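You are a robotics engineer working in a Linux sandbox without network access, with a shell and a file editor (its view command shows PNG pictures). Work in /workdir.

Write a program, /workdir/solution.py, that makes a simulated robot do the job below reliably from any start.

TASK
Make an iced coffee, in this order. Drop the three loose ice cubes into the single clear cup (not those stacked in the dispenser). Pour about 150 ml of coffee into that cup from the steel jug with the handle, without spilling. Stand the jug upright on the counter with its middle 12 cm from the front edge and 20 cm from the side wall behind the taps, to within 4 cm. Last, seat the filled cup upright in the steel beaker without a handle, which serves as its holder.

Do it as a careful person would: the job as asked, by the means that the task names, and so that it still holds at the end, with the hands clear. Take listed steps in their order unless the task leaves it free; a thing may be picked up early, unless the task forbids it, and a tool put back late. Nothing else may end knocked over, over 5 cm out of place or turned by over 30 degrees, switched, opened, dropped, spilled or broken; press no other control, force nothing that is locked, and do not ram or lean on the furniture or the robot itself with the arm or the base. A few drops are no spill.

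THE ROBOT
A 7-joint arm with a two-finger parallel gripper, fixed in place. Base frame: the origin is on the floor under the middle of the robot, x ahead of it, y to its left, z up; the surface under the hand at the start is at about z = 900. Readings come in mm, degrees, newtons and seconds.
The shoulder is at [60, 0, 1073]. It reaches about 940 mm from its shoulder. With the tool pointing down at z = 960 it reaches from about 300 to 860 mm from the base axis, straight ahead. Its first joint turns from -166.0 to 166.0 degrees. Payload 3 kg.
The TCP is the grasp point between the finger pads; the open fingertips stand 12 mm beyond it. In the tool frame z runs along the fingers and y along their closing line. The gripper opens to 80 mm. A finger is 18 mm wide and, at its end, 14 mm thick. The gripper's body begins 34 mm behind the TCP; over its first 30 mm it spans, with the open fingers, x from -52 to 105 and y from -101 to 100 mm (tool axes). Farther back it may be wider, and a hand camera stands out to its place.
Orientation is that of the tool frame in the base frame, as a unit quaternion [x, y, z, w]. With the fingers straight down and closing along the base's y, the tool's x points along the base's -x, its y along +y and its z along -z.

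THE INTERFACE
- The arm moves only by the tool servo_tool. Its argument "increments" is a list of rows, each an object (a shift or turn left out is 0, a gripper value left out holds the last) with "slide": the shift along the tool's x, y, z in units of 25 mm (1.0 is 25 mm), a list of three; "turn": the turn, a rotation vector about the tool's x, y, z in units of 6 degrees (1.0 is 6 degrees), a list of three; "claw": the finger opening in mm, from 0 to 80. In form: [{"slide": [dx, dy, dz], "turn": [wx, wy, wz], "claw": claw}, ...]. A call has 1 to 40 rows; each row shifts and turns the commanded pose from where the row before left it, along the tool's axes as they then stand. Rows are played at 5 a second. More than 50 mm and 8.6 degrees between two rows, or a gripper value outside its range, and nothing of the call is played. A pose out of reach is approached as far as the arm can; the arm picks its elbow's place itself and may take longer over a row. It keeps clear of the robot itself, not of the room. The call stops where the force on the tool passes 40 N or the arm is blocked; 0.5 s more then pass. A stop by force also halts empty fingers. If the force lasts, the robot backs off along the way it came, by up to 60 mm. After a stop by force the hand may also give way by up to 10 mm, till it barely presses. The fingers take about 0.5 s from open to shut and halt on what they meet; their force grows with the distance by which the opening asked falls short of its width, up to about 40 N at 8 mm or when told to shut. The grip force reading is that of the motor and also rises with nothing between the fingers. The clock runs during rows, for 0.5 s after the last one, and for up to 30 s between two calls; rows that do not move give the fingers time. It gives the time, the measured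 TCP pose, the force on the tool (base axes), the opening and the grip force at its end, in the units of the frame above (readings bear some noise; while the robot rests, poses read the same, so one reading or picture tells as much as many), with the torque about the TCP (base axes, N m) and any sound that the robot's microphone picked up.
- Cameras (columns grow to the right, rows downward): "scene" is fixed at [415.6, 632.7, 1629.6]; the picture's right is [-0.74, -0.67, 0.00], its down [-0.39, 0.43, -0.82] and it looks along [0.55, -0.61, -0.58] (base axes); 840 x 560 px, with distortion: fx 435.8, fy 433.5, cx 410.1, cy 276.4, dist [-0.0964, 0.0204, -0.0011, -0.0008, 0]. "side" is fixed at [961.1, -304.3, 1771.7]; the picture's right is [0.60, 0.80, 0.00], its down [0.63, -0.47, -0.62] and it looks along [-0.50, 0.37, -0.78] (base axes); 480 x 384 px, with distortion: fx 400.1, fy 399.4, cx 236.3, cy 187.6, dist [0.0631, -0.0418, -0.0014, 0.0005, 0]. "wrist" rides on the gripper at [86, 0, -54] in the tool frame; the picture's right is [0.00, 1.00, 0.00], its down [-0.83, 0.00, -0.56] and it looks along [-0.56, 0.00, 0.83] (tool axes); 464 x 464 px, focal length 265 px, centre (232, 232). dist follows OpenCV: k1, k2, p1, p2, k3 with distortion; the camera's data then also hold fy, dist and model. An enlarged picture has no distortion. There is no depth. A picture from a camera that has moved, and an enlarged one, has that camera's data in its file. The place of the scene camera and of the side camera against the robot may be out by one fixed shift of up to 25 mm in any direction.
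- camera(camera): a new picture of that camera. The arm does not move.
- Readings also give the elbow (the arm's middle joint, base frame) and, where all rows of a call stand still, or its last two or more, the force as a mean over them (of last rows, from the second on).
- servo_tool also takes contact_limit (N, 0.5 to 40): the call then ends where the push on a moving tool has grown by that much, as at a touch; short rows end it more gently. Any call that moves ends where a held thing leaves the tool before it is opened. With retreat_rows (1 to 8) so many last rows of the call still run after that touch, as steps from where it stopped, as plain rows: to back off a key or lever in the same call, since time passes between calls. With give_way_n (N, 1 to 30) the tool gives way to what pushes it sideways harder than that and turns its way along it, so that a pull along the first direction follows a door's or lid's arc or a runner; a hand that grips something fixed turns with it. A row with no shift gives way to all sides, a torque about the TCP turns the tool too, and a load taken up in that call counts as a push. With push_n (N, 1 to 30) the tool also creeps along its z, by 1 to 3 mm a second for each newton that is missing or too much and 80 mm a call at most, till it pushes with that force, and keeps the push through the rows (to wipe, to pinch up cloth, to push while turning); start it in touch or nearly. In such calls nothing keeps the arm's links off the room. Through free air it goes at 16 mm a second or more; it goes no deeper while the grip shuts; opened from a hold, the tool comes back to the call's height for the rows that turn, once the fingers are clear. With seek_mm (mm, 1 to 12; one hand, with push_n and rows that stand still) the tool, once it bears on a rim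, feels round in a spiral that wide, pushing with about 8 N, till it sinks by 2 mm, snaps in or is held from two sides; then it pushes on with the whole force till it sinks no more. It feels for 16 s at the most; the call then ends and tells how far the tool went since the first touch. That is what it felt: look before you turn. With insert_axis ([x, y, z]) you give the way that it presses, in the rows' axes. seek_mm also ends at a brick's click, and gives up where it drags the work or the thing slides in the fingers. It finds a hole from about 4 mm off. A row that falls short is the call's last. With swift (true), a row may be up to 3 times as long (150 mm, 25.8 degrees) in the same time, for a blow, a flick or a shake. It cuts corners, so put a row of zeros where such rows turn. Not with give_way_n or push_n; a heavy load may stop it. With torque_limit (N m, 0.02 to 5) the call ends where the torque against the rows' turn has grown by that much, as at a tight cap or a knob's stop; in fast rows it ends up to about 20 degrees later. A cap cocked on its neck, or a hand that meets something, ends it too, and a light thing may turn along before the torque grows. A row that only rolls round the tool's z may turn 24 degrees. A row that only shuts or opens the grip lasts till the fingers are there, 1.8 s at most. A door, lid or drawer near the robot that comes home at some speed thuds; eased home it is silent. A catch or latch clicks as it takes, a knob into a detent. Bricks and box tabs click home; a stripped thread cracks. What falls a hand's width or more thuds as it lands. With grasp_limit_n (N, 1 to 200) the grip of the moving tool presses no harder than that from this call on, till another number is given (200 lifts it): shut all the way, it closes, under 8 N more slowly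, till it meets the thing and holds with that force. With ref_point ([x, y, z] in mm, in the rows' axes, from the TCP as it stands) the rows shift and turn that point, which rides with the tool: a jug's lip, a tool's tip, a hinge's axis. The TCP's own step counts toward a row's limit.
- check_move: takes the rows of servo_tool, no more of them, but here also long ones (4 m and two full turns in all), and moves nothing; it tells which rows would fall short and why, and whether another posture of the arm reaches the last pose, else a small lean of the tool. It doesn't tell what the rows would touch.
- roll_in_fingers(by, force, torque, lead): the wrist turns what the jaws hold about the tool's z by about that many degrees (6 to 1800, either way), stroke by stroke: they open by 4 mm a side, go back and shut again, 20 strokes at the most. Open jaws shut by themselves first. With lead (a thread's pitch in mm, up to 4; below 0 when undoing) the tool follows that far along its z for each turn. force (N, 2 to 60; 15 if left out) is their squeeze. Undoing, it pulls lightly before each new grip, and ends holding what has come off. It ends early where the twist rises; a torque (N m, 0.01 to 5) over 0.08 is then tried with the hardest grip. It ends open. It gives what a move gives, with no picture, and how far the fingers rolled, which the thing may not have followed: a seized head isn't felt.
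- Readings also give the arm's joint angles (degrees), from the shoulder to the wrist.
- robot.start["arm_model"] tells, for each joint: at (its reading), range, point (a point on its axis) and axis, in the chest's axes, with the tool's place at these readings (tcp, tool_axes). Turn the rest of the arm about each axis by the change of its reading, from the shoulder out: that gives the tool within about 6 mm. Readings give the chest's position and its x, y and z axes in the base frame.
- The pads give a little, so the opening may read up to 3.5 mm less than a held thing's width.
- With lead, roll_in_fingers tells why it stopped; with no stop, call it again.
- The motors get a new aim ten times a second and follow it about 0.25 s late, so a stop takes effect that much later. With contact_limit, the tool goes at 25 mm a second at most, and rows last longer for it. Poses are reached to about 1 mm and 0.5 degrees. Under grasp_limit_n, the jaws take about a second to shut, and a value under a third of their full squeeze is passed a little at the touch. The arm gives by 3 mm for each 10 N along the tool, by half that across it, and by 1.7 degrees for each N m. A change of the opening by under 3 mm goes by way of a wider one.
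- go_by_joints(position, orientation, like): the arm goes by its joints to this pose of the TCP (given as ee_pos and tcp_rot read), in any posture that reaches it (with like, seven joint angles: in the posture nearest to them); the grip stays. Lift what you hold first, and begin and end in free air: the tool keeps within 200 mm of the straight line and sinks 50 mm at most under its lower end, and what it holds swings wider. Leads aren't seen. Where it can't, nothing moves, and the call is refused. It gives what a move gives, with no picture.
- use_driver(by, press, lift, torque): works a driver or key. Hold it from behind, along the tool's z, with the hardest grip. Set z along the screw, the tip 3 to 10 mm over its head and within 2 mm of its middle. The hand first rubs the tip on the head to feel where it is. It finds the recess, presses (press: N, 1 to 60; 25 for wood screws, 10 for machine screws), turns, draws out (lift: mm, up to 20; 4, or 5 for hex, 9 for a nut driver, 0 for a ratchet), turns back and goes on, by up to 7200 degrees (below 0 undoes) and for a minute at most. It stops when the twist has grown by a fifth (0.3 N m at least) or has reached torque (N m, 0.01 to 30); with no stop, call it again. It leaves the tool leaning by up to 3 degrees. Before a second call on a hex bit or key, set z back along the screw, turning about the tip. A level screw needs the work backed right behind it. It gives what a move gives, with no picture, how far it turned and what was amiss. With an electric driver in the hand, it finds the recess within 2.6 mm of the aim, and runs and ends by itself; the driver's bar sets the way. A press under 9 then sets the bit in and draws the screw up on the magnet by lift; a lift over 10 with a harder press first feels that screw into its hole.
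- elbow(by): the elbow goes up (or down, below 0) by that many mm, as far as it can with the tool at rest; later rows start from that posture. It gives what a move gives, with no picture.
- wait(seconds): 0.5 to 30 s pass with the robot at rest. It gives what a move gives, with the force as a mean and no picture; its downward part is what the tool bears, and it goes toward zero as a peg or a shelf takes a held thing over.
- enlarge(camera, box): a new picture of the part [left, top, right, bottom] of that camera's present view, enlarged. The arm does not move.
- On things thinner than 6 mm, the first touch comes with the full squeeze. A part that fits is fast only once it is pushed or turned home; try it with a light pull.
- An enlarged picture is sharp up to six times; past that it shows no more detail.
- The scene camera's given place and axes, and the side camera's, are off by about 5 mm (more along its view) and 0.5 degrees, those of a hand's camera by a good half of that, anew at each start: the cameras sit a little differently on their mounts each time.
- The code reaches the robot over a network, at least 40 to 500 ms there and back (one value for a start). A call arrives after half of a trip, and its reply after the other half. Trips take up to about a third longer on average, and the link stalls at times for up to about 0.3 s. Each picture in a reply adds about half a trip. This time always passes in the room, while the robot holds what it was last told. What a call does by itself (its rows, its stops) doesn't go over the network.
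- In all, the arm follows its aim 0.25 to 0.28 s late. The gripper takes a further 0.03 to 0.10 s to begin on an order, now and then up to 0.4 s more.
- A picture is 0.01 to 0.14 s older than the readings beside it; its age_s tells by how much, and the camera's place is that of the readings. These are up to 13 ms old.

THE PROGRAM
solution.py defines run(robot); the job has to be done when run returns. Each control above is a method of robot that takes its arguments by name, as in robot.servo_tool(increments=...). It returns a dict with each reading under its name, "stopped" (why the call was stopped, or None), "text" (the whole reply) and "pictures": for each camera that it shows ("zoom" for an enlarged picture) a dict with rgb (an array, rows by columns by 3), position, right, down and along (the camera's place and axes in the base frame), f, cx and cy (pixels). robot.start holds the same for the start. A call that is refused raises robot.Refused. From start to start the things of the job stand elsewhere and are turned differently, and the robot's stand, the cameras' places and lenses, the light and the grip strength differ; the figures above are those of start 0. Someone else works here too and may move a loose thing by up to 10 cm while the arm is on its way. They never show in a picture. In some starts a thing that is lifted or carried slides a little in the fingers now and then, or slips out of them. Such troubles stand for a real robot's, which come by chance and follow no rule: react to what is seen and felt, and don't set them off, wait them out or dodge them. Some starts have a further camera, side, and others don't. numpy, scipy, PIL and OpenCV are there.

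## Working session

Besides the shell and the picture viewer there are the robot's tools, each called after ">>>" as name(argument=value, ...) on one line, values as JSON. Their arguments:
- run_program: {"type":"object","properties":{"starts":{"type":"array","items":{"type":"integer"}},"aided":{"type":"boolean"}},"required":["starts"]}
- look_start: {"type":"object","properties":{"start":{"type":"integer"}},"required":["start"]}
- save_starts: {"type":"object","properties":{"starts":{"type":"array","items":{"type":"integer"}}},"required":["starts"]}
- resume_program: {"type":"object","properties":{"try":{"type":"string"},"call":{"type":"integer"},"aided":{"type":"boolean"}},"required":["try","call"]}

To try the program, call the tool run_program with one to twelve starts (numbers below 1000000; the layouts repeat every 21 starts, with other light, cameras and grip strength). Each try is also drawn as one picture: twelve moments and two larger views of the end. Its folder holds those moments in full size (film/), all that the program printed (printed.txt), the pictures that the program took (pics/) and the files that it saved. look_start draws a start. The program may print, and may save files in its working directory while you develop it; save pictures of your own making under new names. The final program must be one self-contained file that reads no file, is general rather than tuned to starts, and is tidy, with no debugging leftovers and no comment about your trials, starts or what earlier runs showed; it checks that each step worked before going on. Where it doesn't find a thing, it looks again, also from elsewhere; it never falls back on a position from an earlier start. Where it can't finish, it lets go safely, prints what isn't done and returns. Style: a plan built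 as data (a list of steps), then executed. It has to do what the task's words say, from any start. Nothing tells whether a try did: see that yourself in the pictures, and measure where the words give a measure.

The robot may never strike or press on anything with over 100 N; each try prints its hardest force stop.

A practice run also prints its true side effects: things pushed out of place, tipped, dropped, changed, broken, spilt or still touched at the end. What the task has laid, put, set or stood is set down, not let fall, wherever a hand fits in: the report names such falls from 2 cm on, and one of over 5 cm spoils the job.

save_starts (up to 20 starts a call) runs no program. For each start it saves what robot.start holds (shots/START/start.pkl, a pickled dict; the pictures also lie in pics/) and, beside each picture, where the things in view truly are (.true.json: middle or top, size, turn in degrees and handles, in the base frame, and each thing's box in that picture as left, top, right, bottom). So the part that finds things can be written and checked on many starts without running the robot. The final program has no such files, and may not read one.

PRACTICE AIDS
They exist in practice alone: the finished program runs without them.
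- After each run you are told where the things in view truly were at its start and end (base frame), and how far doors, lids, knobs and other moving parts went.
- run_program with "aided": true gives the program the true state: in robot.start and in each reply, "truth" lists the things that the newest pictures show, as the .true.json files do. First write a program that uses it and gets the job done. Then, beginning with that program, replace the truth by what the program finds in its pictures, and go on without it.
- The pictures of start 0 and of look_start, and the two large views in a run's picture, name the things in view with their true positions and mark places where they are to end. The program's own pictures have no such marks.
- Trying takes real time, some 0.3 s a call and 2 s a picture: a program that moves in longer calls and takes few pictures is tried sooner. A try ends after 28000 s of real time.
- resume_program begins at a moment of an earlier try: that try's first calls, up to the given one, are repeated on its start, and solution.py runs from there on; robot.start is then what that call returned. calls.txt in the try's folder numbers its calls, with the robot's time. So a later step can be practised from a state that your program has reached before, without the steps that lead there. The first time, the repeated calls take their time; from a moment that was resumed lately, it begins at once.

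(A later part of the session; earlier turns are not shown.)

```bash
cd /workdir && cat src/h_job.py
```

```text
# ---------------------------------------------------------------- looking and handling

SURVEY_SPOTS = [(170, 440), (160, 200), (400, 420), (560, 470), (520, 700), (330, 560)]
HEIGHTS = {"cube": CUBE_HEIGHT, "cup": CUP_HEIGHT, "jug": JUG_HEIGHT, "beaker": BEAKER_HEIGHT}


class Worker:
    """Looks at things, takes them and sets them down, and keeps its picture of the world up to date."""

    def __init__(self, robot):
        self.robot = robot
        self.world = World(None, unseen=TALLEST)
        self.driver = Driver(robot, self.world)
        self.mount = np.eye(4)
        self.hold = None
        self.way_out = []   # the poses that lead back out of the narrow place that the hand is in
        self.missing = []   # things that aren't where the world has them
        self.setbacks = []  # poses at which something went wrong

    # ------------------------------------------------------------ looking

    def load(self):
        return self.hold.balls() if self.hold else None

    def carries_vessel(self):
        return self.hold is not None and self.hold.thing.kind != "cube"

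    def free_of_hand(self):
        balls = finger_balls(self.driver.opening)
        return free_pixels(np.concatenate([balls, self.load()]) if self.hold else balls)

    def picture(self):
        """A view from the hand camera. It also tells how a vessel sits in the fingers by now."""
        driver, hold = self.driver, self.hold
        view = View.of(self.robot.camera(camera="wrist")["pictures"]["wrist"])
        view.pose = view.pose @ self.mount
        if self.carries_vessel():
            hold.update(fit_grip(view, driver.pose, driver.opening, hold, driver.random))
        view.free = self.free_of_hand()
        return view

    def look_at(self, point, distance, radius, earlier=()):
        """A picture that shows the circle round the point, taken from elsewhere than the earlier ones."""
        poses, cost = viewpoints_with(point, self.hold.grip) if self.carries_vessel() else viewpoints(point, distance)
        cameras = poses @ CAMERA_IN_TOOL
        circle = point + np.concatenate([ring(radius, 0, 12), ring(radius / 2, 0, 4)])
        cost = cost + 8 * (1 - View(np.eye(4), free=self.free_of_hand()).shows(apply(inverse(cameras), circle)).mean(-1))
        for view in earlier:
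            cost = cost + 3 * np.exp(-(length(place(cameras) - place(view.pose)) / 110) ** 2)
        best = np.argsort(cost)[:240]
        cost = cost[best] + 6 * self.world.hides(place(cameras[best]), point + ring(radius / 4, 0, 6)).mean(-1)
        self.travel(Ways(poses[best, None], cost, self.driver.opening, self.load()))
        return self.picture()

    def look_around(self, views):
        """Add views of the whole work area, each from a new side."""
        for spot in SURVEY_SPOTS:
            views.append(self.look_at(place(self.world.standing(*spot)), 400, 110, views))

    def share_in_sight(self, view, thing):
        points = outline(thing)
        return (view.shows(points) & ~self.world.hides(place(view.pose)[None], points, (thing,))[0]).mean()

    def check_neighbours(self, view, target):
        """Vessels that stand near the hand and in plain sight have to be where the world has them."""
        for thing in self.world.things:
            near = length(place(thing.pose) - place(view.pose)) < 420
            if near and thing is not target and thing.kind != "cube" and self.share_in_sight(view, thing) > 0.8:
                if fit_thing(view, thing, 12) is None:
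                    self.missing.append(thing)
                    raise Trouble(f"the {thing.kind} doesn't show at its place")

    def confirm(self, view, thing, reach):
        """Correct the thing's place by a view. Gives how far it was out; infinitely far if it isn't there."""
        pose = fit_thing(view, thing, reach)
        if pose is None:
            return np.inf
        error, thing.pose = length(place(pose) - place(thing.pose)), pose
        return error

    def find_again(self, thing):
        """Look for a thing from several sides: first round the place where it was, then everywhere."""
        world, views = self.world, []
        world.unseen = TALLEST
        for _ in range(3):
            views.append(self.look_at(place(thing.pose @ shift(z=HEIGHTS[thing.kind] / 2)), 370, 120, views))
        pose = search(views, world, thing, surplus=0.12)
        if pose is None:
            self.look_around(views)
            pose = search(views, world, thing)
        world.unseen = 0
        if pose is None:
            raise Trouble(f"the {thing.kind} isn't to be seen")
        thing.pose = pose

    def inspect(self, thing):
        """Measure a thing from close by, and find it again if it has been moved."""
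        views = []
        for _ in range(4):
            views.append(self.look_at(place(thing.pose @ shift(z=HEIGHTS[thing.kind])), 210, 60, views))
            error = self.confirm(views[-1], thing, 12 if thing.kind == "cube" else 24)
            if error < 8:
                return self.check_neighbours(views[-1], thing)
            if np.isinf(error):
                self.find_again(thing)
        raise Trouble(f"the {thing.kind} isn't where it seemed to be")

    def expect(self, thing, tolerance=9):
        """A last look before the hand goes on: the thing has to be at its place, as far as it is in sight."""
        view = self.picture()
        if self.share_in_sight(view, thing) > 0.4 and self.confirm(view, thing, 6) > tolerance:
            raise Trouble(f"the {thing.kind} is no longer where it was")
        self.check_neighbours(view, thing)

    # ------------------------------------------------------------ handling

    def travel(self, ways):
        """Go to the beginning of the best of the ways, if possible one that hasn't failed before."""
        for pose in self.setbacks:
            distance, angle = gap_between(ways.keys, pose)
            ways.cost = ways.cost + 3 * np.exp(-(distance / 60) ** 2 - (angle / 25) ** 2).max(-1)
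        way = self.driver.travel(ways, STEADY if self.carries_vessel() else SWIFT)
        self.check_hold()
        return way

    def has_lost_hold(self):
        if not self.hold:
            return False
        least, most = GRIPS[self.hold.thing.kind].widths
        return not least < self.driver.opening < most

    def check_hold(self):
        if self.has_lost_hold():
            raise Trouble(f"the {self.hold.thing.kind} isn't in the fingers")

    def check_firm(self):
        if not self.hold.is_firm():
            raise BadGrip(f"the {self.hold.thing.kind} doesn't sit in the fingers as it should")

    def leave(self):
        way_out, self.way_out = self.way_out, []
        if len(way_out):
            self.driver.move(way_out, SLOW if self.carries_vessel() else STEADY)

    def take(self, thing, prospects=0.0):
        """Grip a thing and lift it. prospects is, for each grip, what it will cost in the steps to come."""
        driver, grips = self.driver, GRIPS[thing.kind]
        driver.set_opening(grips.opening)
        way = self.travel(ways_to_take(thing, prospects))
        self.expect(thing)
        before, there = ways_to_take(thing).keys[way]
        self.way_out = [before]
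        driver.move(line(before, there, 4)[0], STEADY)
        driver.move(there, FEELING, contact_limit=3.5)
        self.expect(thing, 6)
        driver.set_opening(0, grasp_limit_n=grips.squeeze)
        self.world.things.remove(thing)
        self.hold = Hold(thing, inverse(thing.pose) @ driver.pose)
        self.check_hold()
        driver.move(line(there, before, STANDOFF)[grips.lift - 1], SLOW)
        self.check_hold()
        self.way_out = []
        if self.carries_vessel():
            self.picture()
            self.check_firm()

    def let_go(self, opening=None):
        """Open the fingers. Gives the thing, as standing under the place where it was held."""
        hold, self.hold = self.hold, None
        pose = self.driver.pose @ inverse(hold.grip)
        hold.thing.pose = shift(*place(pose)[:2], COUNTER_HEIGHT) @ turn("z", heading(pose))
        self.driver.set_opening(opening or GRIPS[hold.thing.kind].opening)
        return hold.thing

    def set_down(self, keys, slack=25):
        """Lower the held thing until it is borne, no more than slack above its place, and let go of it."""
        driver = self.driver
        above, there, clear = keys
        self.way_out = [above]
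        driver.move(above, SLOW)
        touched = driver.play(shift(z=-15) @ there, FEELING, contact_limit=4)
        self.check_hold()
        if not touched or place(driver.pose)[2] > place(there)[2] + slack:
            raise Trouble(f"the {self.hold.thing.kind} doesn't come to rest at its place")
        self.way_out = [clear]
        self.world.things.append(self.let_go())
        self.leave()

    def set_down_at(self, poses, cost):
        """Set the held thing down at the best of these poses on the worktop."""
        way = self.travel(ways_to_set(self.hold, poses, cost))
        self.check_neighbours(self.picture(), None)
        self.set_down(ways_to_set(self.hold, poses).keys[way])

    def put_aside(self):
        """Set the held thing down close by: where it came from, or at a free place."""
        thing, held = self.hold.thing, self.driver.pose @ inverse(self.hold.grip)
        places = np.concatenate([thing.pose[None], free_places(self.world, thing)])
        poses = (places[:, None] @ turn("z", np.arange(0, 360, 60))).reshape(-1, 4, 4)
        self.set_down_at(poses, length(place(poses) - place(held)) / 100)

    def recover(self, trouble):
        """After a trouble: note a lost load, get the hand clear, find what is missing, and give up a bad grip."""
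        self.setbacks.append(self.driver.pose)
        if self.has_lost_hold():
            self.world.things.append(self.let_go())
        self.leave()
        while self.missing:
            self.inspect(self.missing.pop())
        if self.hold and isinstance(trouble, BadGrip):
            self.put_aside()

    def give_up(self):
        """Get the hand clear, and set down what it holds."""
        for _ in range(3):
            self.missing = []
            with suppress(Trouble, self.robot.Refused):
                return self.recover(BadGrip())


# ---------------------------------------------------------------- the steps

ML_PER_NEWTON, ML_PER_DEGREE = 102, 9.5
HARD_POUR = 10


class Job(Worker):
    """Each step may be begun anew after a trouble, and goes on from what is already done."""

    def __init__(self, robot):
        super().__init__(robot)
        self.beaker, self.jug, self.cup = [Thing(kind, SHAPES[kind]) for kind in ("beaker", "jug", "cup")]
        self.survey = []
        self.full_weight, self.poured = None, 0.0

    def find_counter(self):
        """From the fixed cameras and the hand's at first, then from all round with the hand's alone."""
        if self.setbacks:
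            self.driver.move(shift(z=25) @ self.driver.pose @ turn("z", 10), SLOW)
        self.mount = np.eye(4)
        first = self.picture()
        fixed = [View.of(self.robot.camera(camera=name)["pictures"][name])
                 for name in self.robot.start["pictures"] if name != "wrist"]
        self.world.counter = fit_counter([first], guess_counter([first, *fixed]))
        self.survey = []
        self.look_around(self.survey)
        self.mount = fit_mount(self.survey, self.driver.opening)
        for view in self.survey:
            view.pose = view.pose @ self.mount
        self.world.counter = fit_counter(self.survey, self.world.counter)

    def find_things(self, cubes):
        world = self.world
        if world.things:
            world.things = []
            self.look_around(self.survey)
        for thing in (self.beaker, self.jug, self.cup, *[Thing("cube", SHAPES["cube"]) for _ in range(cubes)]):
            thing.pose = search(self.survey, world, thing)
            if thing.pose is None:
                raise Trouble(f"a {thing.kind} isn't to be seen")
            world.things.append(thing)
        world.unseen = 0

    def drop_cube(self):
        driver, cup = self.driver, self.cup
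        if not self.hold:
            cubes = [thing for thing in self.world.things if thing.kind == "cube"]
            cube = min(cubes, key=lambda cube: driver.rate(ways_to_take(cube)).min())
            self.inspect(cube)
            self.take(cube)
        self.inspect(cup)
        way = self.travel(ways_to_drop(self.hold, cup))
        self.expect(cup)
        before, there = ways_to_drop(self.hold, cup).keys[way]
        self.way_out = [before]
        driver.move(line(before, there, 2), SLOW)
        self.expect(cup)
        self.check_hold()
        self.let_go(30)
        self.leave()

    def jug_costs(self, ways_with, among):
        """For each of the jug's grips, the least cost of the ways that ways_with(hold) gives."""
        costs = np.full(len(JUG_GRIPS.poses), np.inf)
        for k in among:
            costs[k] = self.driver.prospect(ways_with(Hold(self.jug, JUG_GRIPS.poses[k])))
        return costs

    def better_places(self, thing, turns, cost):
        """Free poses for the thing, and what cost() would be with the thing at each."""
        home, poses, costs = thing.pose, free_places(self.world, thing, turns), []
        for thing.pose in poses:
            costs.append(cost() + length(place(thing.pose) - place(home)) / 300)
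        thing.pose = home
        return poses, np.array(costs)

    def shift_thing(self, thing, poses, costs):
        best = np.argsort(costs)[:40]
        self.inspect(thing)
        self.take(thing)
        self.set_down_at(poses[best], 2 * costs[best])
        self.inspect(thing)

    def take_jug_to_pour(self):
        """Take the jug by a grip that serves to the end; first shift the cup or the jug if there is no room."""
        jug, cup = self.jug, self.cup

        def taking():
            return self.driver.rate(ways_to_take(jug))

        def pours(among):
            return self.jug_costs(lambda hold: ways_to_pour(hold, cup), among)

        standing = self.jug_costs(lambda hold: ways_to_stand(hold, self.world), POURING_GRIPS)
        for shifts in range(3):
            self.inspect(jug)
            handling = taking() + standing
            pouring_here = pours(np.argsort(handling)[:20])
            if (handling + pouring_here).min() < HARD_POUR or shifts == 2:
                return self.take(jug, standing + pouring_here)
            poses, costs = self.better_places(cup, (0,), lambda: min(handling + pours(np.argsort(handling)[:4])))
            if costs.min() < HARD_POUR:
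                turns = turn("z", np.arange(0, 360, 45))
                self.shift_thing(cup, (poses[:, None] @ turns).reshape(-1, 4, 4), np.repeat(costs, len(turns)))
            else:
                rest = standing + np.minimum(pours(POURING_GRIPS), HARD_POUR)
                self.shift_thing(jug, *self.better_places(jug, range(0, 360, 60), lambda: min(taking() + rest)))

    def weigh_poured(self, seconds):
        weight = self.driver.weigh(seconds)
        self.check_hold()
        self.poured = (self.full_weight - weight) * ML_PER_NEWTON
        self.cup.shape = cup_shape(self.poured)

    def tilt_jug(self, side, angles, pace):
        """Tilt the jug through these angles, with its lip over the cup from this side."""
        def keys(angles):
            return self.cup.pose @ side @ pouring(np.array(angles)) @ self.hold.grip

        self.driver.move(keys(angles), pace)
        self.way_out = keys(np.linspace(angles[-1], 0, 12)[1:])

    def pour(self, amount):
        """Tilt the jug bit by bit, and weigh it in between."""
        driver, cup = self.driver, self.cup
        if self.hold and self.hold.thing is not self.jug:
            self.put_aside()
        if not self.hold:
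            self.take_jug_to_pour()
        if self.full_weight is None:
            self.full_weight = driver.weigh(20)
        self.inspect(cup)
        self.check_firm()
        side = POUR_SIDES[self.travel(ways_to_pour(self.hold, cup))]
        self.expect(cup)
        self.check_firm()
        self.tilt_jug(side, np.linspace(0, POUR_FROM, 4), SLOW)
        while self.poured < amount - 5:
            self.expect(cup)
            self.check_firm()
            angle = tilt(driver.pose @ inverse(self.hold.grip))
            if angle > POUR_LIMIT:
                break
            self.tilt_jug(side, [angle + min(4, 0.8 * (amount - self.poured) / ML_PER_DEGREE)], FEELING)
            driver.weigh(1.5)
            self.weigh_poured(2 if self.poured < amount - 80 else 10)
        self.leave()
        self.weigh_poured(15)
        print(f"{self.poured:.0f} ml are poured")
        if self.poured < amount - 18:
            raise Trouble("that is too little")

    def jug_is_at_goal(self):
        self.inspect(self.jug)
        return length(self.world.on_counter(place(self.jug.pose @ shift(JUG_MIDDLE / 2)))[:2] - JUG_GOAL) < 25

    def stand_jug(self):
        if not self.hold:
            if self.jug_is_at_goal():
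                return
            standing = self.jug_costs(lambda hold: ways_to_stand(hold, self.world), range(len(JUG_GRIPS.poses)))
            self.take(self.jug, standing)
        self.picture()
        self.set_down_at(jug_goals(self.world), 0)
        if not self.jug_is_at_goal():
            raise Trouble("the jug stands beside its place")

    def seat_cup(self):
        cup, beaker = self.cup, self.beaker
        if beaker in self.world.things:
            if not self.hold:
                self.inspect(beaker)
                self.inspect(cup)
                one_side = CUP_GRIPS.poses[:len(CUP_GRIPS.poses) // len(CUP_SIDES)]
                seating = [self.driver.prospect(ways_to_seat(Hold(cup, grip), beaker)) for grip in one_side]
                self.take(cup, np.tile(seating, len(CUP_SIDES)))
            self.inspect(beaker)
            way = self.travel(ways_to_seat(self.hold, beaker))
            self.expect(beaker)
            self.set_down(ways_to_seat(self.hold, beaker).keys[way], slack=12)
            cup.pose = cup.pose @ shift(z=BEAKER_SEAT)
            self.world.things.remove(beaker)
        self.inspect(cup)
        if length(place(cup.pose) - place(beaker.pose @ shift(z=BEAKER_SEAT))) > 12:
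            raise Trouble("the cup doesn't sit in the beaker")


# ---------------------------------------------------------------- the plan

@dataclass
class Step:
    what: str
    action: callable
    arguments: tuple = ()


COFFEE_ML, CUBES, ATTEMPTS = 150, 3, 8
PLAN = [
    Step("find the counter", Job.find_counter),
    Step("find the things", Job.find_things, (CUBES,)),
    *[Step(f"drop ice cube {number + 1} into the cup", Job.drop_cube) for number in range(CUBES)],
    Step("pour the coffee", Job.pour, (COFFEE_ML,)),
    Step("stand the jug at its place", Job.stand_jug),
    Step("seat the cup in the beaker", Job.seat_cup),
]


def carry_out(job, step):
    trouble = None
    for _ in range(ATTEMPTS):
        try:
            if trouble:
                job.recover(trouble)
            step.action(job, *step.arguments)
            return True
        except (Trouble, job.robot.Refused) as error:
            trouble = error
            print(f"{step.what}: {trouble}")
    return False


def run(robot):
    job = Job(robot)
    for number, step in enumerate(PLAN):
        if not carry_out(job, step):
            job.give_up()
            print("not done:", "; ".join(left.what for left in PLAN[number:]))
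            return
        print("done:", step.what)
```

```bash
cd /workdir && cat src/d_view.py src/e_sight.py
```

```text
# ---------------------------------------------------------------- pictures

WRIST_SIZE, WRIST_FOCUS = 464, 265.4
PALM_ROW = 420
FAINT = 0.001  # the power of an edge that counts half


@dataclass
class View:
    """A camera's pose (x right, y down, z ahead), its lens, its picture and the pixels that are free of the hand."""
    pose: np.ndarray
    focus: tuple = (WRIST_FOCUS, WRIST_FOCUS)
    centre: tuple = (WRIST_SIZE / 2, WRIST_SIZE / 2)
    distortion: tuple = (0, 0, 0, 0, 0)
    rgb: np.ndarray = None
    free: np.ndarray = None
    edge_maps: dict = field(default_factory=dict)

    @classmethod
    def of(cls, picture):
        pose = np.eye(4)
        pose[:3] = np.transpose([picture[key] for key in ("right", "down", "along", "position")])
        return cls(pose, (picture["f"], picture.get("fy", picture["f"])), (picture["cx"], picture["cy"]),
                   tuple(picture.get("dist", cls.distortion)), picture["rgb"],
                   np.ones(picture["rgb"].shape[:2], bool))

    def project(self, points):
        """The columns and rows at which the points show; far outside the picture for those behind it."""
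        x, y, z = coordinates_in(self.pose, points)
        ahead = z > 0.7 * np.hypot(x, y)
        z = np.where(ahead, z, np.inf)
        x, y = x / z, y / z
        if any(self.distortion):
            k1, k2, p1, p2, k3 = self.distortion
            square = x * x + y * y
            gain = 1 + square * (k1 + square * (k2 + square * k3))
            x, y = (x * gain + 2 * p1 * x * y + p2 * (square + 2 * x * x),
                    y * gain + 2 * p2 * x * y + p1 * (square + 2 * y * y))
        return [np.where(ahead, value * focus + centre, -1e4).astype(np.float32).reshape(points.shape[:-1])
                for value, focus, centre in zip((x, y), self.focus, self.centre)]

    def shows(self, points):
        return sample(self.free.astype(np.float32), *self.project(points)) > 0.9

    def with_free(self, *images):
        return np.dstack([*images, np.ones(self.free.shape)]).astype(np.float32) * self.free[..., None]

    @cached_property
    def tones(self):
        """How pale each pixel is (wood 0, grey about 1), and the logarithm of its brightness against the wood's."""
        red, green, blue = np.moveaxis(cv2.GaussianBlur(self.rgb.astype(np.float32), (0, 0), 0.6), -1, 0) + 10
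        ratio, light = blue / red, np.log(red + green + blue)
        wood = (green < 0.85 * red) & (ratio < 0.55)
        usual, lit = (np.median(ratio[wood]), np.median(light[wood])) if wood.mean() > 0.02 else (0.3, np.median(light))
        return np.clip((ratio - usual) / (0.95 - usual), -0.1, 1), light - lit

    @cached_property
    def maps(self):
        pale, light = self.tones
        return {"wood": self.with_free(np.clip(1.5 - 4 * pale, 0, 1)),
                "pale": self.with_free(np.clip(pale, 0, 0.5) * 2),
                "dark": self.with_free(np.clip(-light - 0.5, 0, 1))}

    def edge_map(self, blur):
        """The direction across sharp edges (as cosine and sine of twice its angle), weaker where they are faint."""
        blur = np.clip(round(2 * blur) / 2, 1, 12)
        if blur not in self.edge_maps:
            even = odd = power = 0
            for tone, weight in zip(self.tones, (1, 0.5)):
                y, x = np.gradient(weight * (tone - cv2.GaussianBlur(tone, (0, 0), 3)))
                even, odd, power = even + x * x - y * y, odd + 2 * x * y, power + x * x + y * y
            even, odd = [cv2.GaussianBlur(part, (0, 0), blur) for part in (even, odd)]
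            around = cv2.GaussianBlur(power, (0, 0), 2 * blur) + cv2.GaussianBlur(power, (0, 0), blur) + FAINT / blur
            self.edge_maps[blur] = self.with_free(1.6 * even / around, 1.6 * odd / around)
        return self.edge_maps[blur]


def sample(image, columns, rows):
    """The image's values between its pixels, and zero outside it."""
    count, width = columns.size, 1024
    maps = [np.pad(part.ravel(), (0, -count % width + width)).reshape(-1, width) for part in (columns, rows)]
    values = cv2.remap(image, *maps, cv2.INTER_LINEAR)
    return values.reshape(-1, *image.shape[2:])[:count].reshape(columns.shape + image.shape[2:])


def free_pixels(balls):
    """The part of the hand camera's picture that neither the palm nor the balls (in the tool's frame) hide."""
    columns, rows = np.meshgrid(*[(np.arange(0, WRIST_SIZE, 4) - WRIST_SIZE / 2 + 1.5) / WRIST_FOCUS] * 2)
    rays = np.stack([columns, rows, np.ones_like(rows)], -1)
    middles = apply(inverse(CAMERA_IN_TOOL), balls[:, :3])
    along = np.maximum(rays / length(rays)[..., None] @ middles.T, 0)
    free = (length(middles) ** 2 - along ** 2 > (balls[:, 3] + 1.5) ** 2).all(-1).repeat(4, 0).repeat(4, 1)
    free[PALM_ROW:] = False
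    return free


# ---------------------------------------------------------------- matching shapes to pictures

@dataclass
class Shape:
    """What a thing looks like: short pieces of its edges (n, 2, 3), and patches (map's name, weight, points)."""
    edges: np.ndarray
    patches: tuple = ()


def edges_along(*lines, spacing):
    """Short pieces, evenly spread, of the lines through the given corners."""
    pieces = []
    for corners in map(np.array, lines):
        marks = np.concatenate([[0], np.cumsum(length(np.diff(corners, axis=0)))])
        count = max(round(marks[-1] / spacing), 1)
        ends = (np.arange(count)[:, None] + 0.5) * marks[-1] / count + (0, 0.3)
        pieces.append(np.stack([np.interp(ends, marks, values) for values in corners.T], -1))
    return np.concatenate(pieces)


def circle(radius, height, middle=(0, 0)):
    points = ring(radius, height, 120) + (*middle, 0)
    return np.concatenate([points, points[:1]])


def agreement(views, shape, poses, blur):
    """How well the views show the shape at each pose, up to about 1. blur is in mm."""
    chunks = np.array_split(poses, 1 + len(poses) * len(shape.edges) // 200000)
    if len(chunks) > 1:
        return np.concatenate([agreement(views, shape, chunk, blur) for chunk in chunks])
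    ends = [apply(poses, shape.edges[:, k]) for k in (0, 1)]
    sums = np.zeros((1 + len(shape.patches), 2, len(poses)))
    for view in views:
        (columns, rows), (next_columns, next_rows) = view.project(ends[0]), view.project(ends[1])
        distance = np.median(length(ends[0][:, 0] - place(view.pose)))
        even, odd, free = np.moveaxis(sample(view.edge_map(blur * view.focus[0] / distance), columns, rows), -1, 0)
        x, y = next_columns - columns, next_rows - rows
        sums[0] += ((even * (y * y - x * x) - odd * 2 * x * y) / (x * x + y * y + 1e-9)).mean(-1), free.mean(-1)
        for total, (name, _, points) in zip(sums[1:], shape.patches):
            total += sample(view.maps[name], *view.project(apply(poses, points))).mean(-2).T
    weights = [1] + [weight for _, weight, _ in shape.patches]
    return weights @ (sums[:, 0] / np.maximum(sums[:, 1], 0.3 * len(views)))


def peak(score, reach, step, rounds=3):
    """Where within ±reach score(*values) is highest, and how high: on a grid first, then ever finer."""
    tried = grid(*[np.arange(-r, r + s / 2, s) for r, s in zip(reach, step)])
    for level in np.arange(2 * rounds + 1) // 2:
        scores = score(*tried)
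        best = tried[:, scores.argmax()]
        tried = best[:, None] + grid(*[(-s, 0, s) for s in np.divide(step, 2 ** (level + 1))])
    return best, scores.max()


# ---------------------------------------------------------------- the hand camera's mount

def fit_mount(views, opening):
    """How the hand camera sits against its given pose, from where the open finger pads show."""
    corners = np.array([(8.9, 2, 9.5), (8.9, 8.7, 9.5), (8.9, 8.7, -4.9),
                        (8.9, 7.7, -4.9), (-8.3, 7.7, -4.9), (-8.3, 3, -4.9)]) + (0, opening / 2, 0)
    pads = Shape(edges_along(*[corners[k:k + 3] * (1, side, 1) for k in (0, 3) for side in (-1, 1)], spacing=1.5))
    views = [replace(view, pose=CAMERA_IN_TOOL, free=np.ones_like(view.free), edge_maps={}) for view in views]
    offset, score = peak(lambda *offset: agreement(views, pads, shift(*offset), 0.4), (9, 7, 11), (1, 1, 1))
    return inverse(CAMERA_IN_TOOL) @ at(-offset) @ CAMERA_IN_TOOL if score > 0.5 else np.eye(4)


# ---------------------------------------------------------------- the counter

def disc(radius, height):
    return np.concatenate([ring(radius, height, 10), ring(radius / 2, height, 5)])


def counter_shape():
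    """Its front edge, the foot of the wall, the drain, the pick-up trays and the round plate, and the wood between."""
    trays = [[(200, y, 13), (305, y, 13), (305, y + 118, 13), (200, y + 118, 13)] for y in (607, 810, 1013)]
    edges = edges_along([(3, 0, 0), (3, 560, 0)], [(49, 560, 0), (49, 0, 0), (800, 0, 0)], *trays,
                        circle(DRAIN_RADIUS, 2, DRAIN), circle(PLATE_RADIUS, 3, PLATE), spacing=25)
    wood = grid(range(75, 640, 70), range(35, 1200, 70), (0,)).T
    wood = wood[(length(wood[:, :2] - DRAIN) > DRAIN_RADIUS + 20) & (length(wood[:, :2] - PLATE) > PLATE_RADIUS + 20)
                & ((wood[:, 0] > 330) | (wood[:, 1] < 580))]
    beyond = [grid((-150, -60, 20), range(40, 1200, 80), (0,)).T, grid(range(60, 800, 80), (0,), (30, 120)).T]
    fittings = [grid((150, 270), (667, 870, 1073), (16,)).T, disc(35, 0) + (*DRAIN, 0), disc(130, 0) + (*PLATE, 0)]
    return Shape(edges, (("wood", 1, wood), ("wood", -0.6, np.concatenate(beyond)),
                         ("wood", -0.6, np.concatenate(fittings))))


COUNTER = counter_shape()


def guess_counter(views):
    """The counter's rough pose, with the robot anywhere in front of it and turned any way."""
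    def counter(x, y, angle):
        return turn("z", angle) @ shift(x + 300, y - 550, COUNTER_HEIGHT)

    return counter(*peak(lambda *at: agreement(views, COUNTER, counter(*at), 25), (200, 400, 180), (40, 40, 5), 1)[0])


def fit_counter(views, pose):
    """The counter's pose near this one that agrees best with the views."""
    for blur in (12, 5, 2):
        def moved(x, y, angle):
            return pose @ shift(300, 400) @ turn("z", angle) @ shift(x - 300, y - 400)

        step = np.multiply(blur, (1, 1, 0.15))
        best, score = peak(lambda *move: agreement(views, COUNTER, moved(*move), blur), 4 * step, step, 2)
        pose = moved(*best)
    if score < 0.9:
        raise Trouble("the counter isn't to be made out")
    return pose


# ---------------------------------------------------------------- the loose things

def cube_shape():
    square = np.array([(1, 1), (-1, 1), (-1, -1), (1, -1), (1, 1)]) * 9.8
    lines = [np.column_stack([square, np.full(5, z)]) for z in (2, 16)] + [[(*c, 2), (*c, 16)] for c in square[:4]]
    return Shape(edges_along(*lines, spacing=4.5),
                 (("pale", 0.3, grid((-7, 0, 7), (-7, 0, 7), (4, 14)).T), ("pale", -0.25, ring(23, 9, 16))))


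def jug_shape():
    """The rim with the spout, the sides of the handle, and the dark inside."""
    angle = np.linspace(-np.pi, np.pi, 181)
    radius = 34.6 + (JUG_LIP - 34.6) * np.exp(-(np.degrees(angle) / 19) ** 2)
    rim = np.stack([radius * np.cos(angle), radius * np.sin(angle), np.full(181, JUG_HEIGHT - 1.3)], -1)
    angle = np.radians(np.linspace(70, 170, 12))
    sides = [np.stack([22 * np.cos(angle) - 51.5, np.full(12, y), 24 * np.sin(angle) + 73], -1) for y in (-7.8, 7.8)]
    return Shape(edges_along(rim, *sides, spacing=3.5),
                 (("wood", -0.5, disc(27, JUG_HEIGHT)), ("dark", 0.2, disc(27, JUG_HEIGHT)),
                  ("pale", 0.15, np.array([(38, 0, 108), (-45, 0, 96), (-55, 0, 96), (-65, 0, 91)]))))


def cup_shape(coffee=0.0):
    """The rim, the ridge under it, and the foot or else the surface of so many ml of coffee with the ice in it."""
    rings = circle(45, 116.4), circle(41.3, 105.4)
    if coffee < 25:
        return Shape(edges_along(*rings, circle(30.5, 4), spacing=7))
    level = np.interp(coffee, (25, 90, 150, 230), (23, 46, 64, 83))
    radius = 27.8 + level * np.tan(np.radians(CUP_TAPER))
    return Shape(edges_along(*rings, circle(radius, level), spacing=7), (("dark", 0.15, ring(radius - 5, level, 20)),))


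def beaker_shape():
    return Shape(edges_along(circle(43.8, 86.4), circle(37.2, 85.2), spacing=9),
                 (("wood", -0.5, disc(33, BEAKER_HEIGHT)), ("dark", -0.2, ring(40.5, 86, 16))))


SHAPES = {"cube": cube_shape(), "jug": jug_shape(), "cup": cup_shape(), "beaker": beaker_shape()}
# For each kind: the turn after which it looks the same, the room it needs, the agreement that shows it to be there.
PERIOD = {"cube": 90, "jug": 360, "cup": 0, "beaker": 0}
FOOT = {"cube": 6, "jug": 30, "cup": 22, "beaker": 30}
ENOUGH = {"cube": 0.36, "jug": 0.55, "cup": 0.35, "beaker": 0.38}


def outline(thing):
    return apply(thing.pose, thing.shape.edges[:, 0])


def fit_near(views, thing, pose, reach, turns):
    """The pose near this one at which a standing thing agrees best with the views, and that agreement."""
    for blur, step, rounds in ((2, (3, 3, 9), 1), (1, (1, 1, 3), 2)):
        def moved(x, y, angle):
            return pose @ shift(x, y) @ turn("z", angle)

        best, score = peak(lambda *move: agreement(views, thing.shape, moved(*move), blur),
                           (reach, reach, turns), step if turns else (*step[:2], 1e-3), rounds)
        pose, reach, turns = moved(*best), 2, min(turns, 6)
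    return pose, score


def fit_thing(view, thing, reach):
    """Where the view shows the thing, if that is within reach of its known pose."""
    pose, score = fit_near([view], thing, thing.pose, reach, min(PERIOD[thing.kind] / 2, 3 * reach))
    return pose if score > ENOUGH[thing.kind] else None


def search(views, world, thing, surplus=0.0):
    """Where on the free worktop the views show the thing best, if they show it well enough."""
    across, along = np.arange(55, 780, 5), np.arange(15, 920, 5)
    poses = world.standing(*grid(across, along))
    room = world.distance(place(poses @ shift(z=12)), without=(thing,), worktop=False)
    possible = (room > FOOT[thing.kind]) & (length(place(poses)[:, :2]) < 1050)
    if thing.kind == "cube":
        possible &= length(world.on_counter(place(poses))[:, :2] - DRAIN) > DRAIN_RADIUS + 3
    scores = np.full(len(poses), -np.inf)
    scores[possible] = agreement(views, thing.shape, poses[possible], 3)
    tops = ndimage.maximum_filter(scores.reshape(len(across), -1), 7).ravel() == scores
    likely = poses[np.argsort(np.where(tops, -scores, np.inf))[:8]]
    pose, score = max((fit_near(views, thing, pose, 6, PERIOD[thing.kind] / 2) for pose in likely), key=itemgetter(1))
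    return pose if score > ENOUGH[thing.kind] + surplus else None


# How far a pinched wall shifts and turns as a rule: along the rim, between the pads, and up.
PINCH_PLAY = np.array([2, 2, 6, 2, 3, 5])


def fit_grip(view, tool, opening, hold, random):
    """The grip in which the view shows a vessel that is held by its wall, if it shows it at all."""
    grip, edges = hold.grip, hold.thing.shape.edges
    view = replace(view, free=free_pixels(np.zeros((0, 4))), edge_maps={})
    points = apply(inverse(grip), edges[:, 0])
    clear = (points[:, 0] > 6) | View(CAMERA_IN_TOOL, free=free_pixels(finger_balls(opening))).shows(points)
    shape = Shape(edges[clear & view.shows(apply(tool, points)) & (edges[:, 0, 0] > -CUP_RIM - 2)])
    if len(shape.edges) < 8:
        return None
    up = grip[2, :3] * (1, 0, 1) / length(grip[2, ::2])
    pinch = np.eye(4)
    pinch[:3, :3] = np.transpose([np.cross((0, 1, 0), up), (0, 1, 0), up])
    moves = random.normal(size=(3000, 6)) * PINCH_PLAY
    moves[1000:, 2] = random.uniform(-8, 38, 2000)
    moves[2300:, 4] *= 5
    for blur in (3, 3, 2, 2, 1.3, 1.3, 0.8, 0.8, 0.8, 0.8):
        grips = grip @ pinch @ at(moves[:, :3]) @ turned(np.radians(moves[:, 3:])) @ inverse(pinch)
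        scores = (agreement([view], shape, tool @ inverse(grips), blur)
                  - 0.04 * np.log1p((moves / PINCH_PLAY) ** 2).sum(-1))
        best = moves[np.argsort(-scores)[:40]]
        spread = np.cov(best.T) / 2 + np.diag(PINCH_PLAY / 20) ** 2
        moves = np.concatenate([best, random.choice(best, 600) + random.multivariate_normal(np.zeros(6), spread, 600)])
    return grips[scores.argmax()] if scores.max() > 0.3 else None
```

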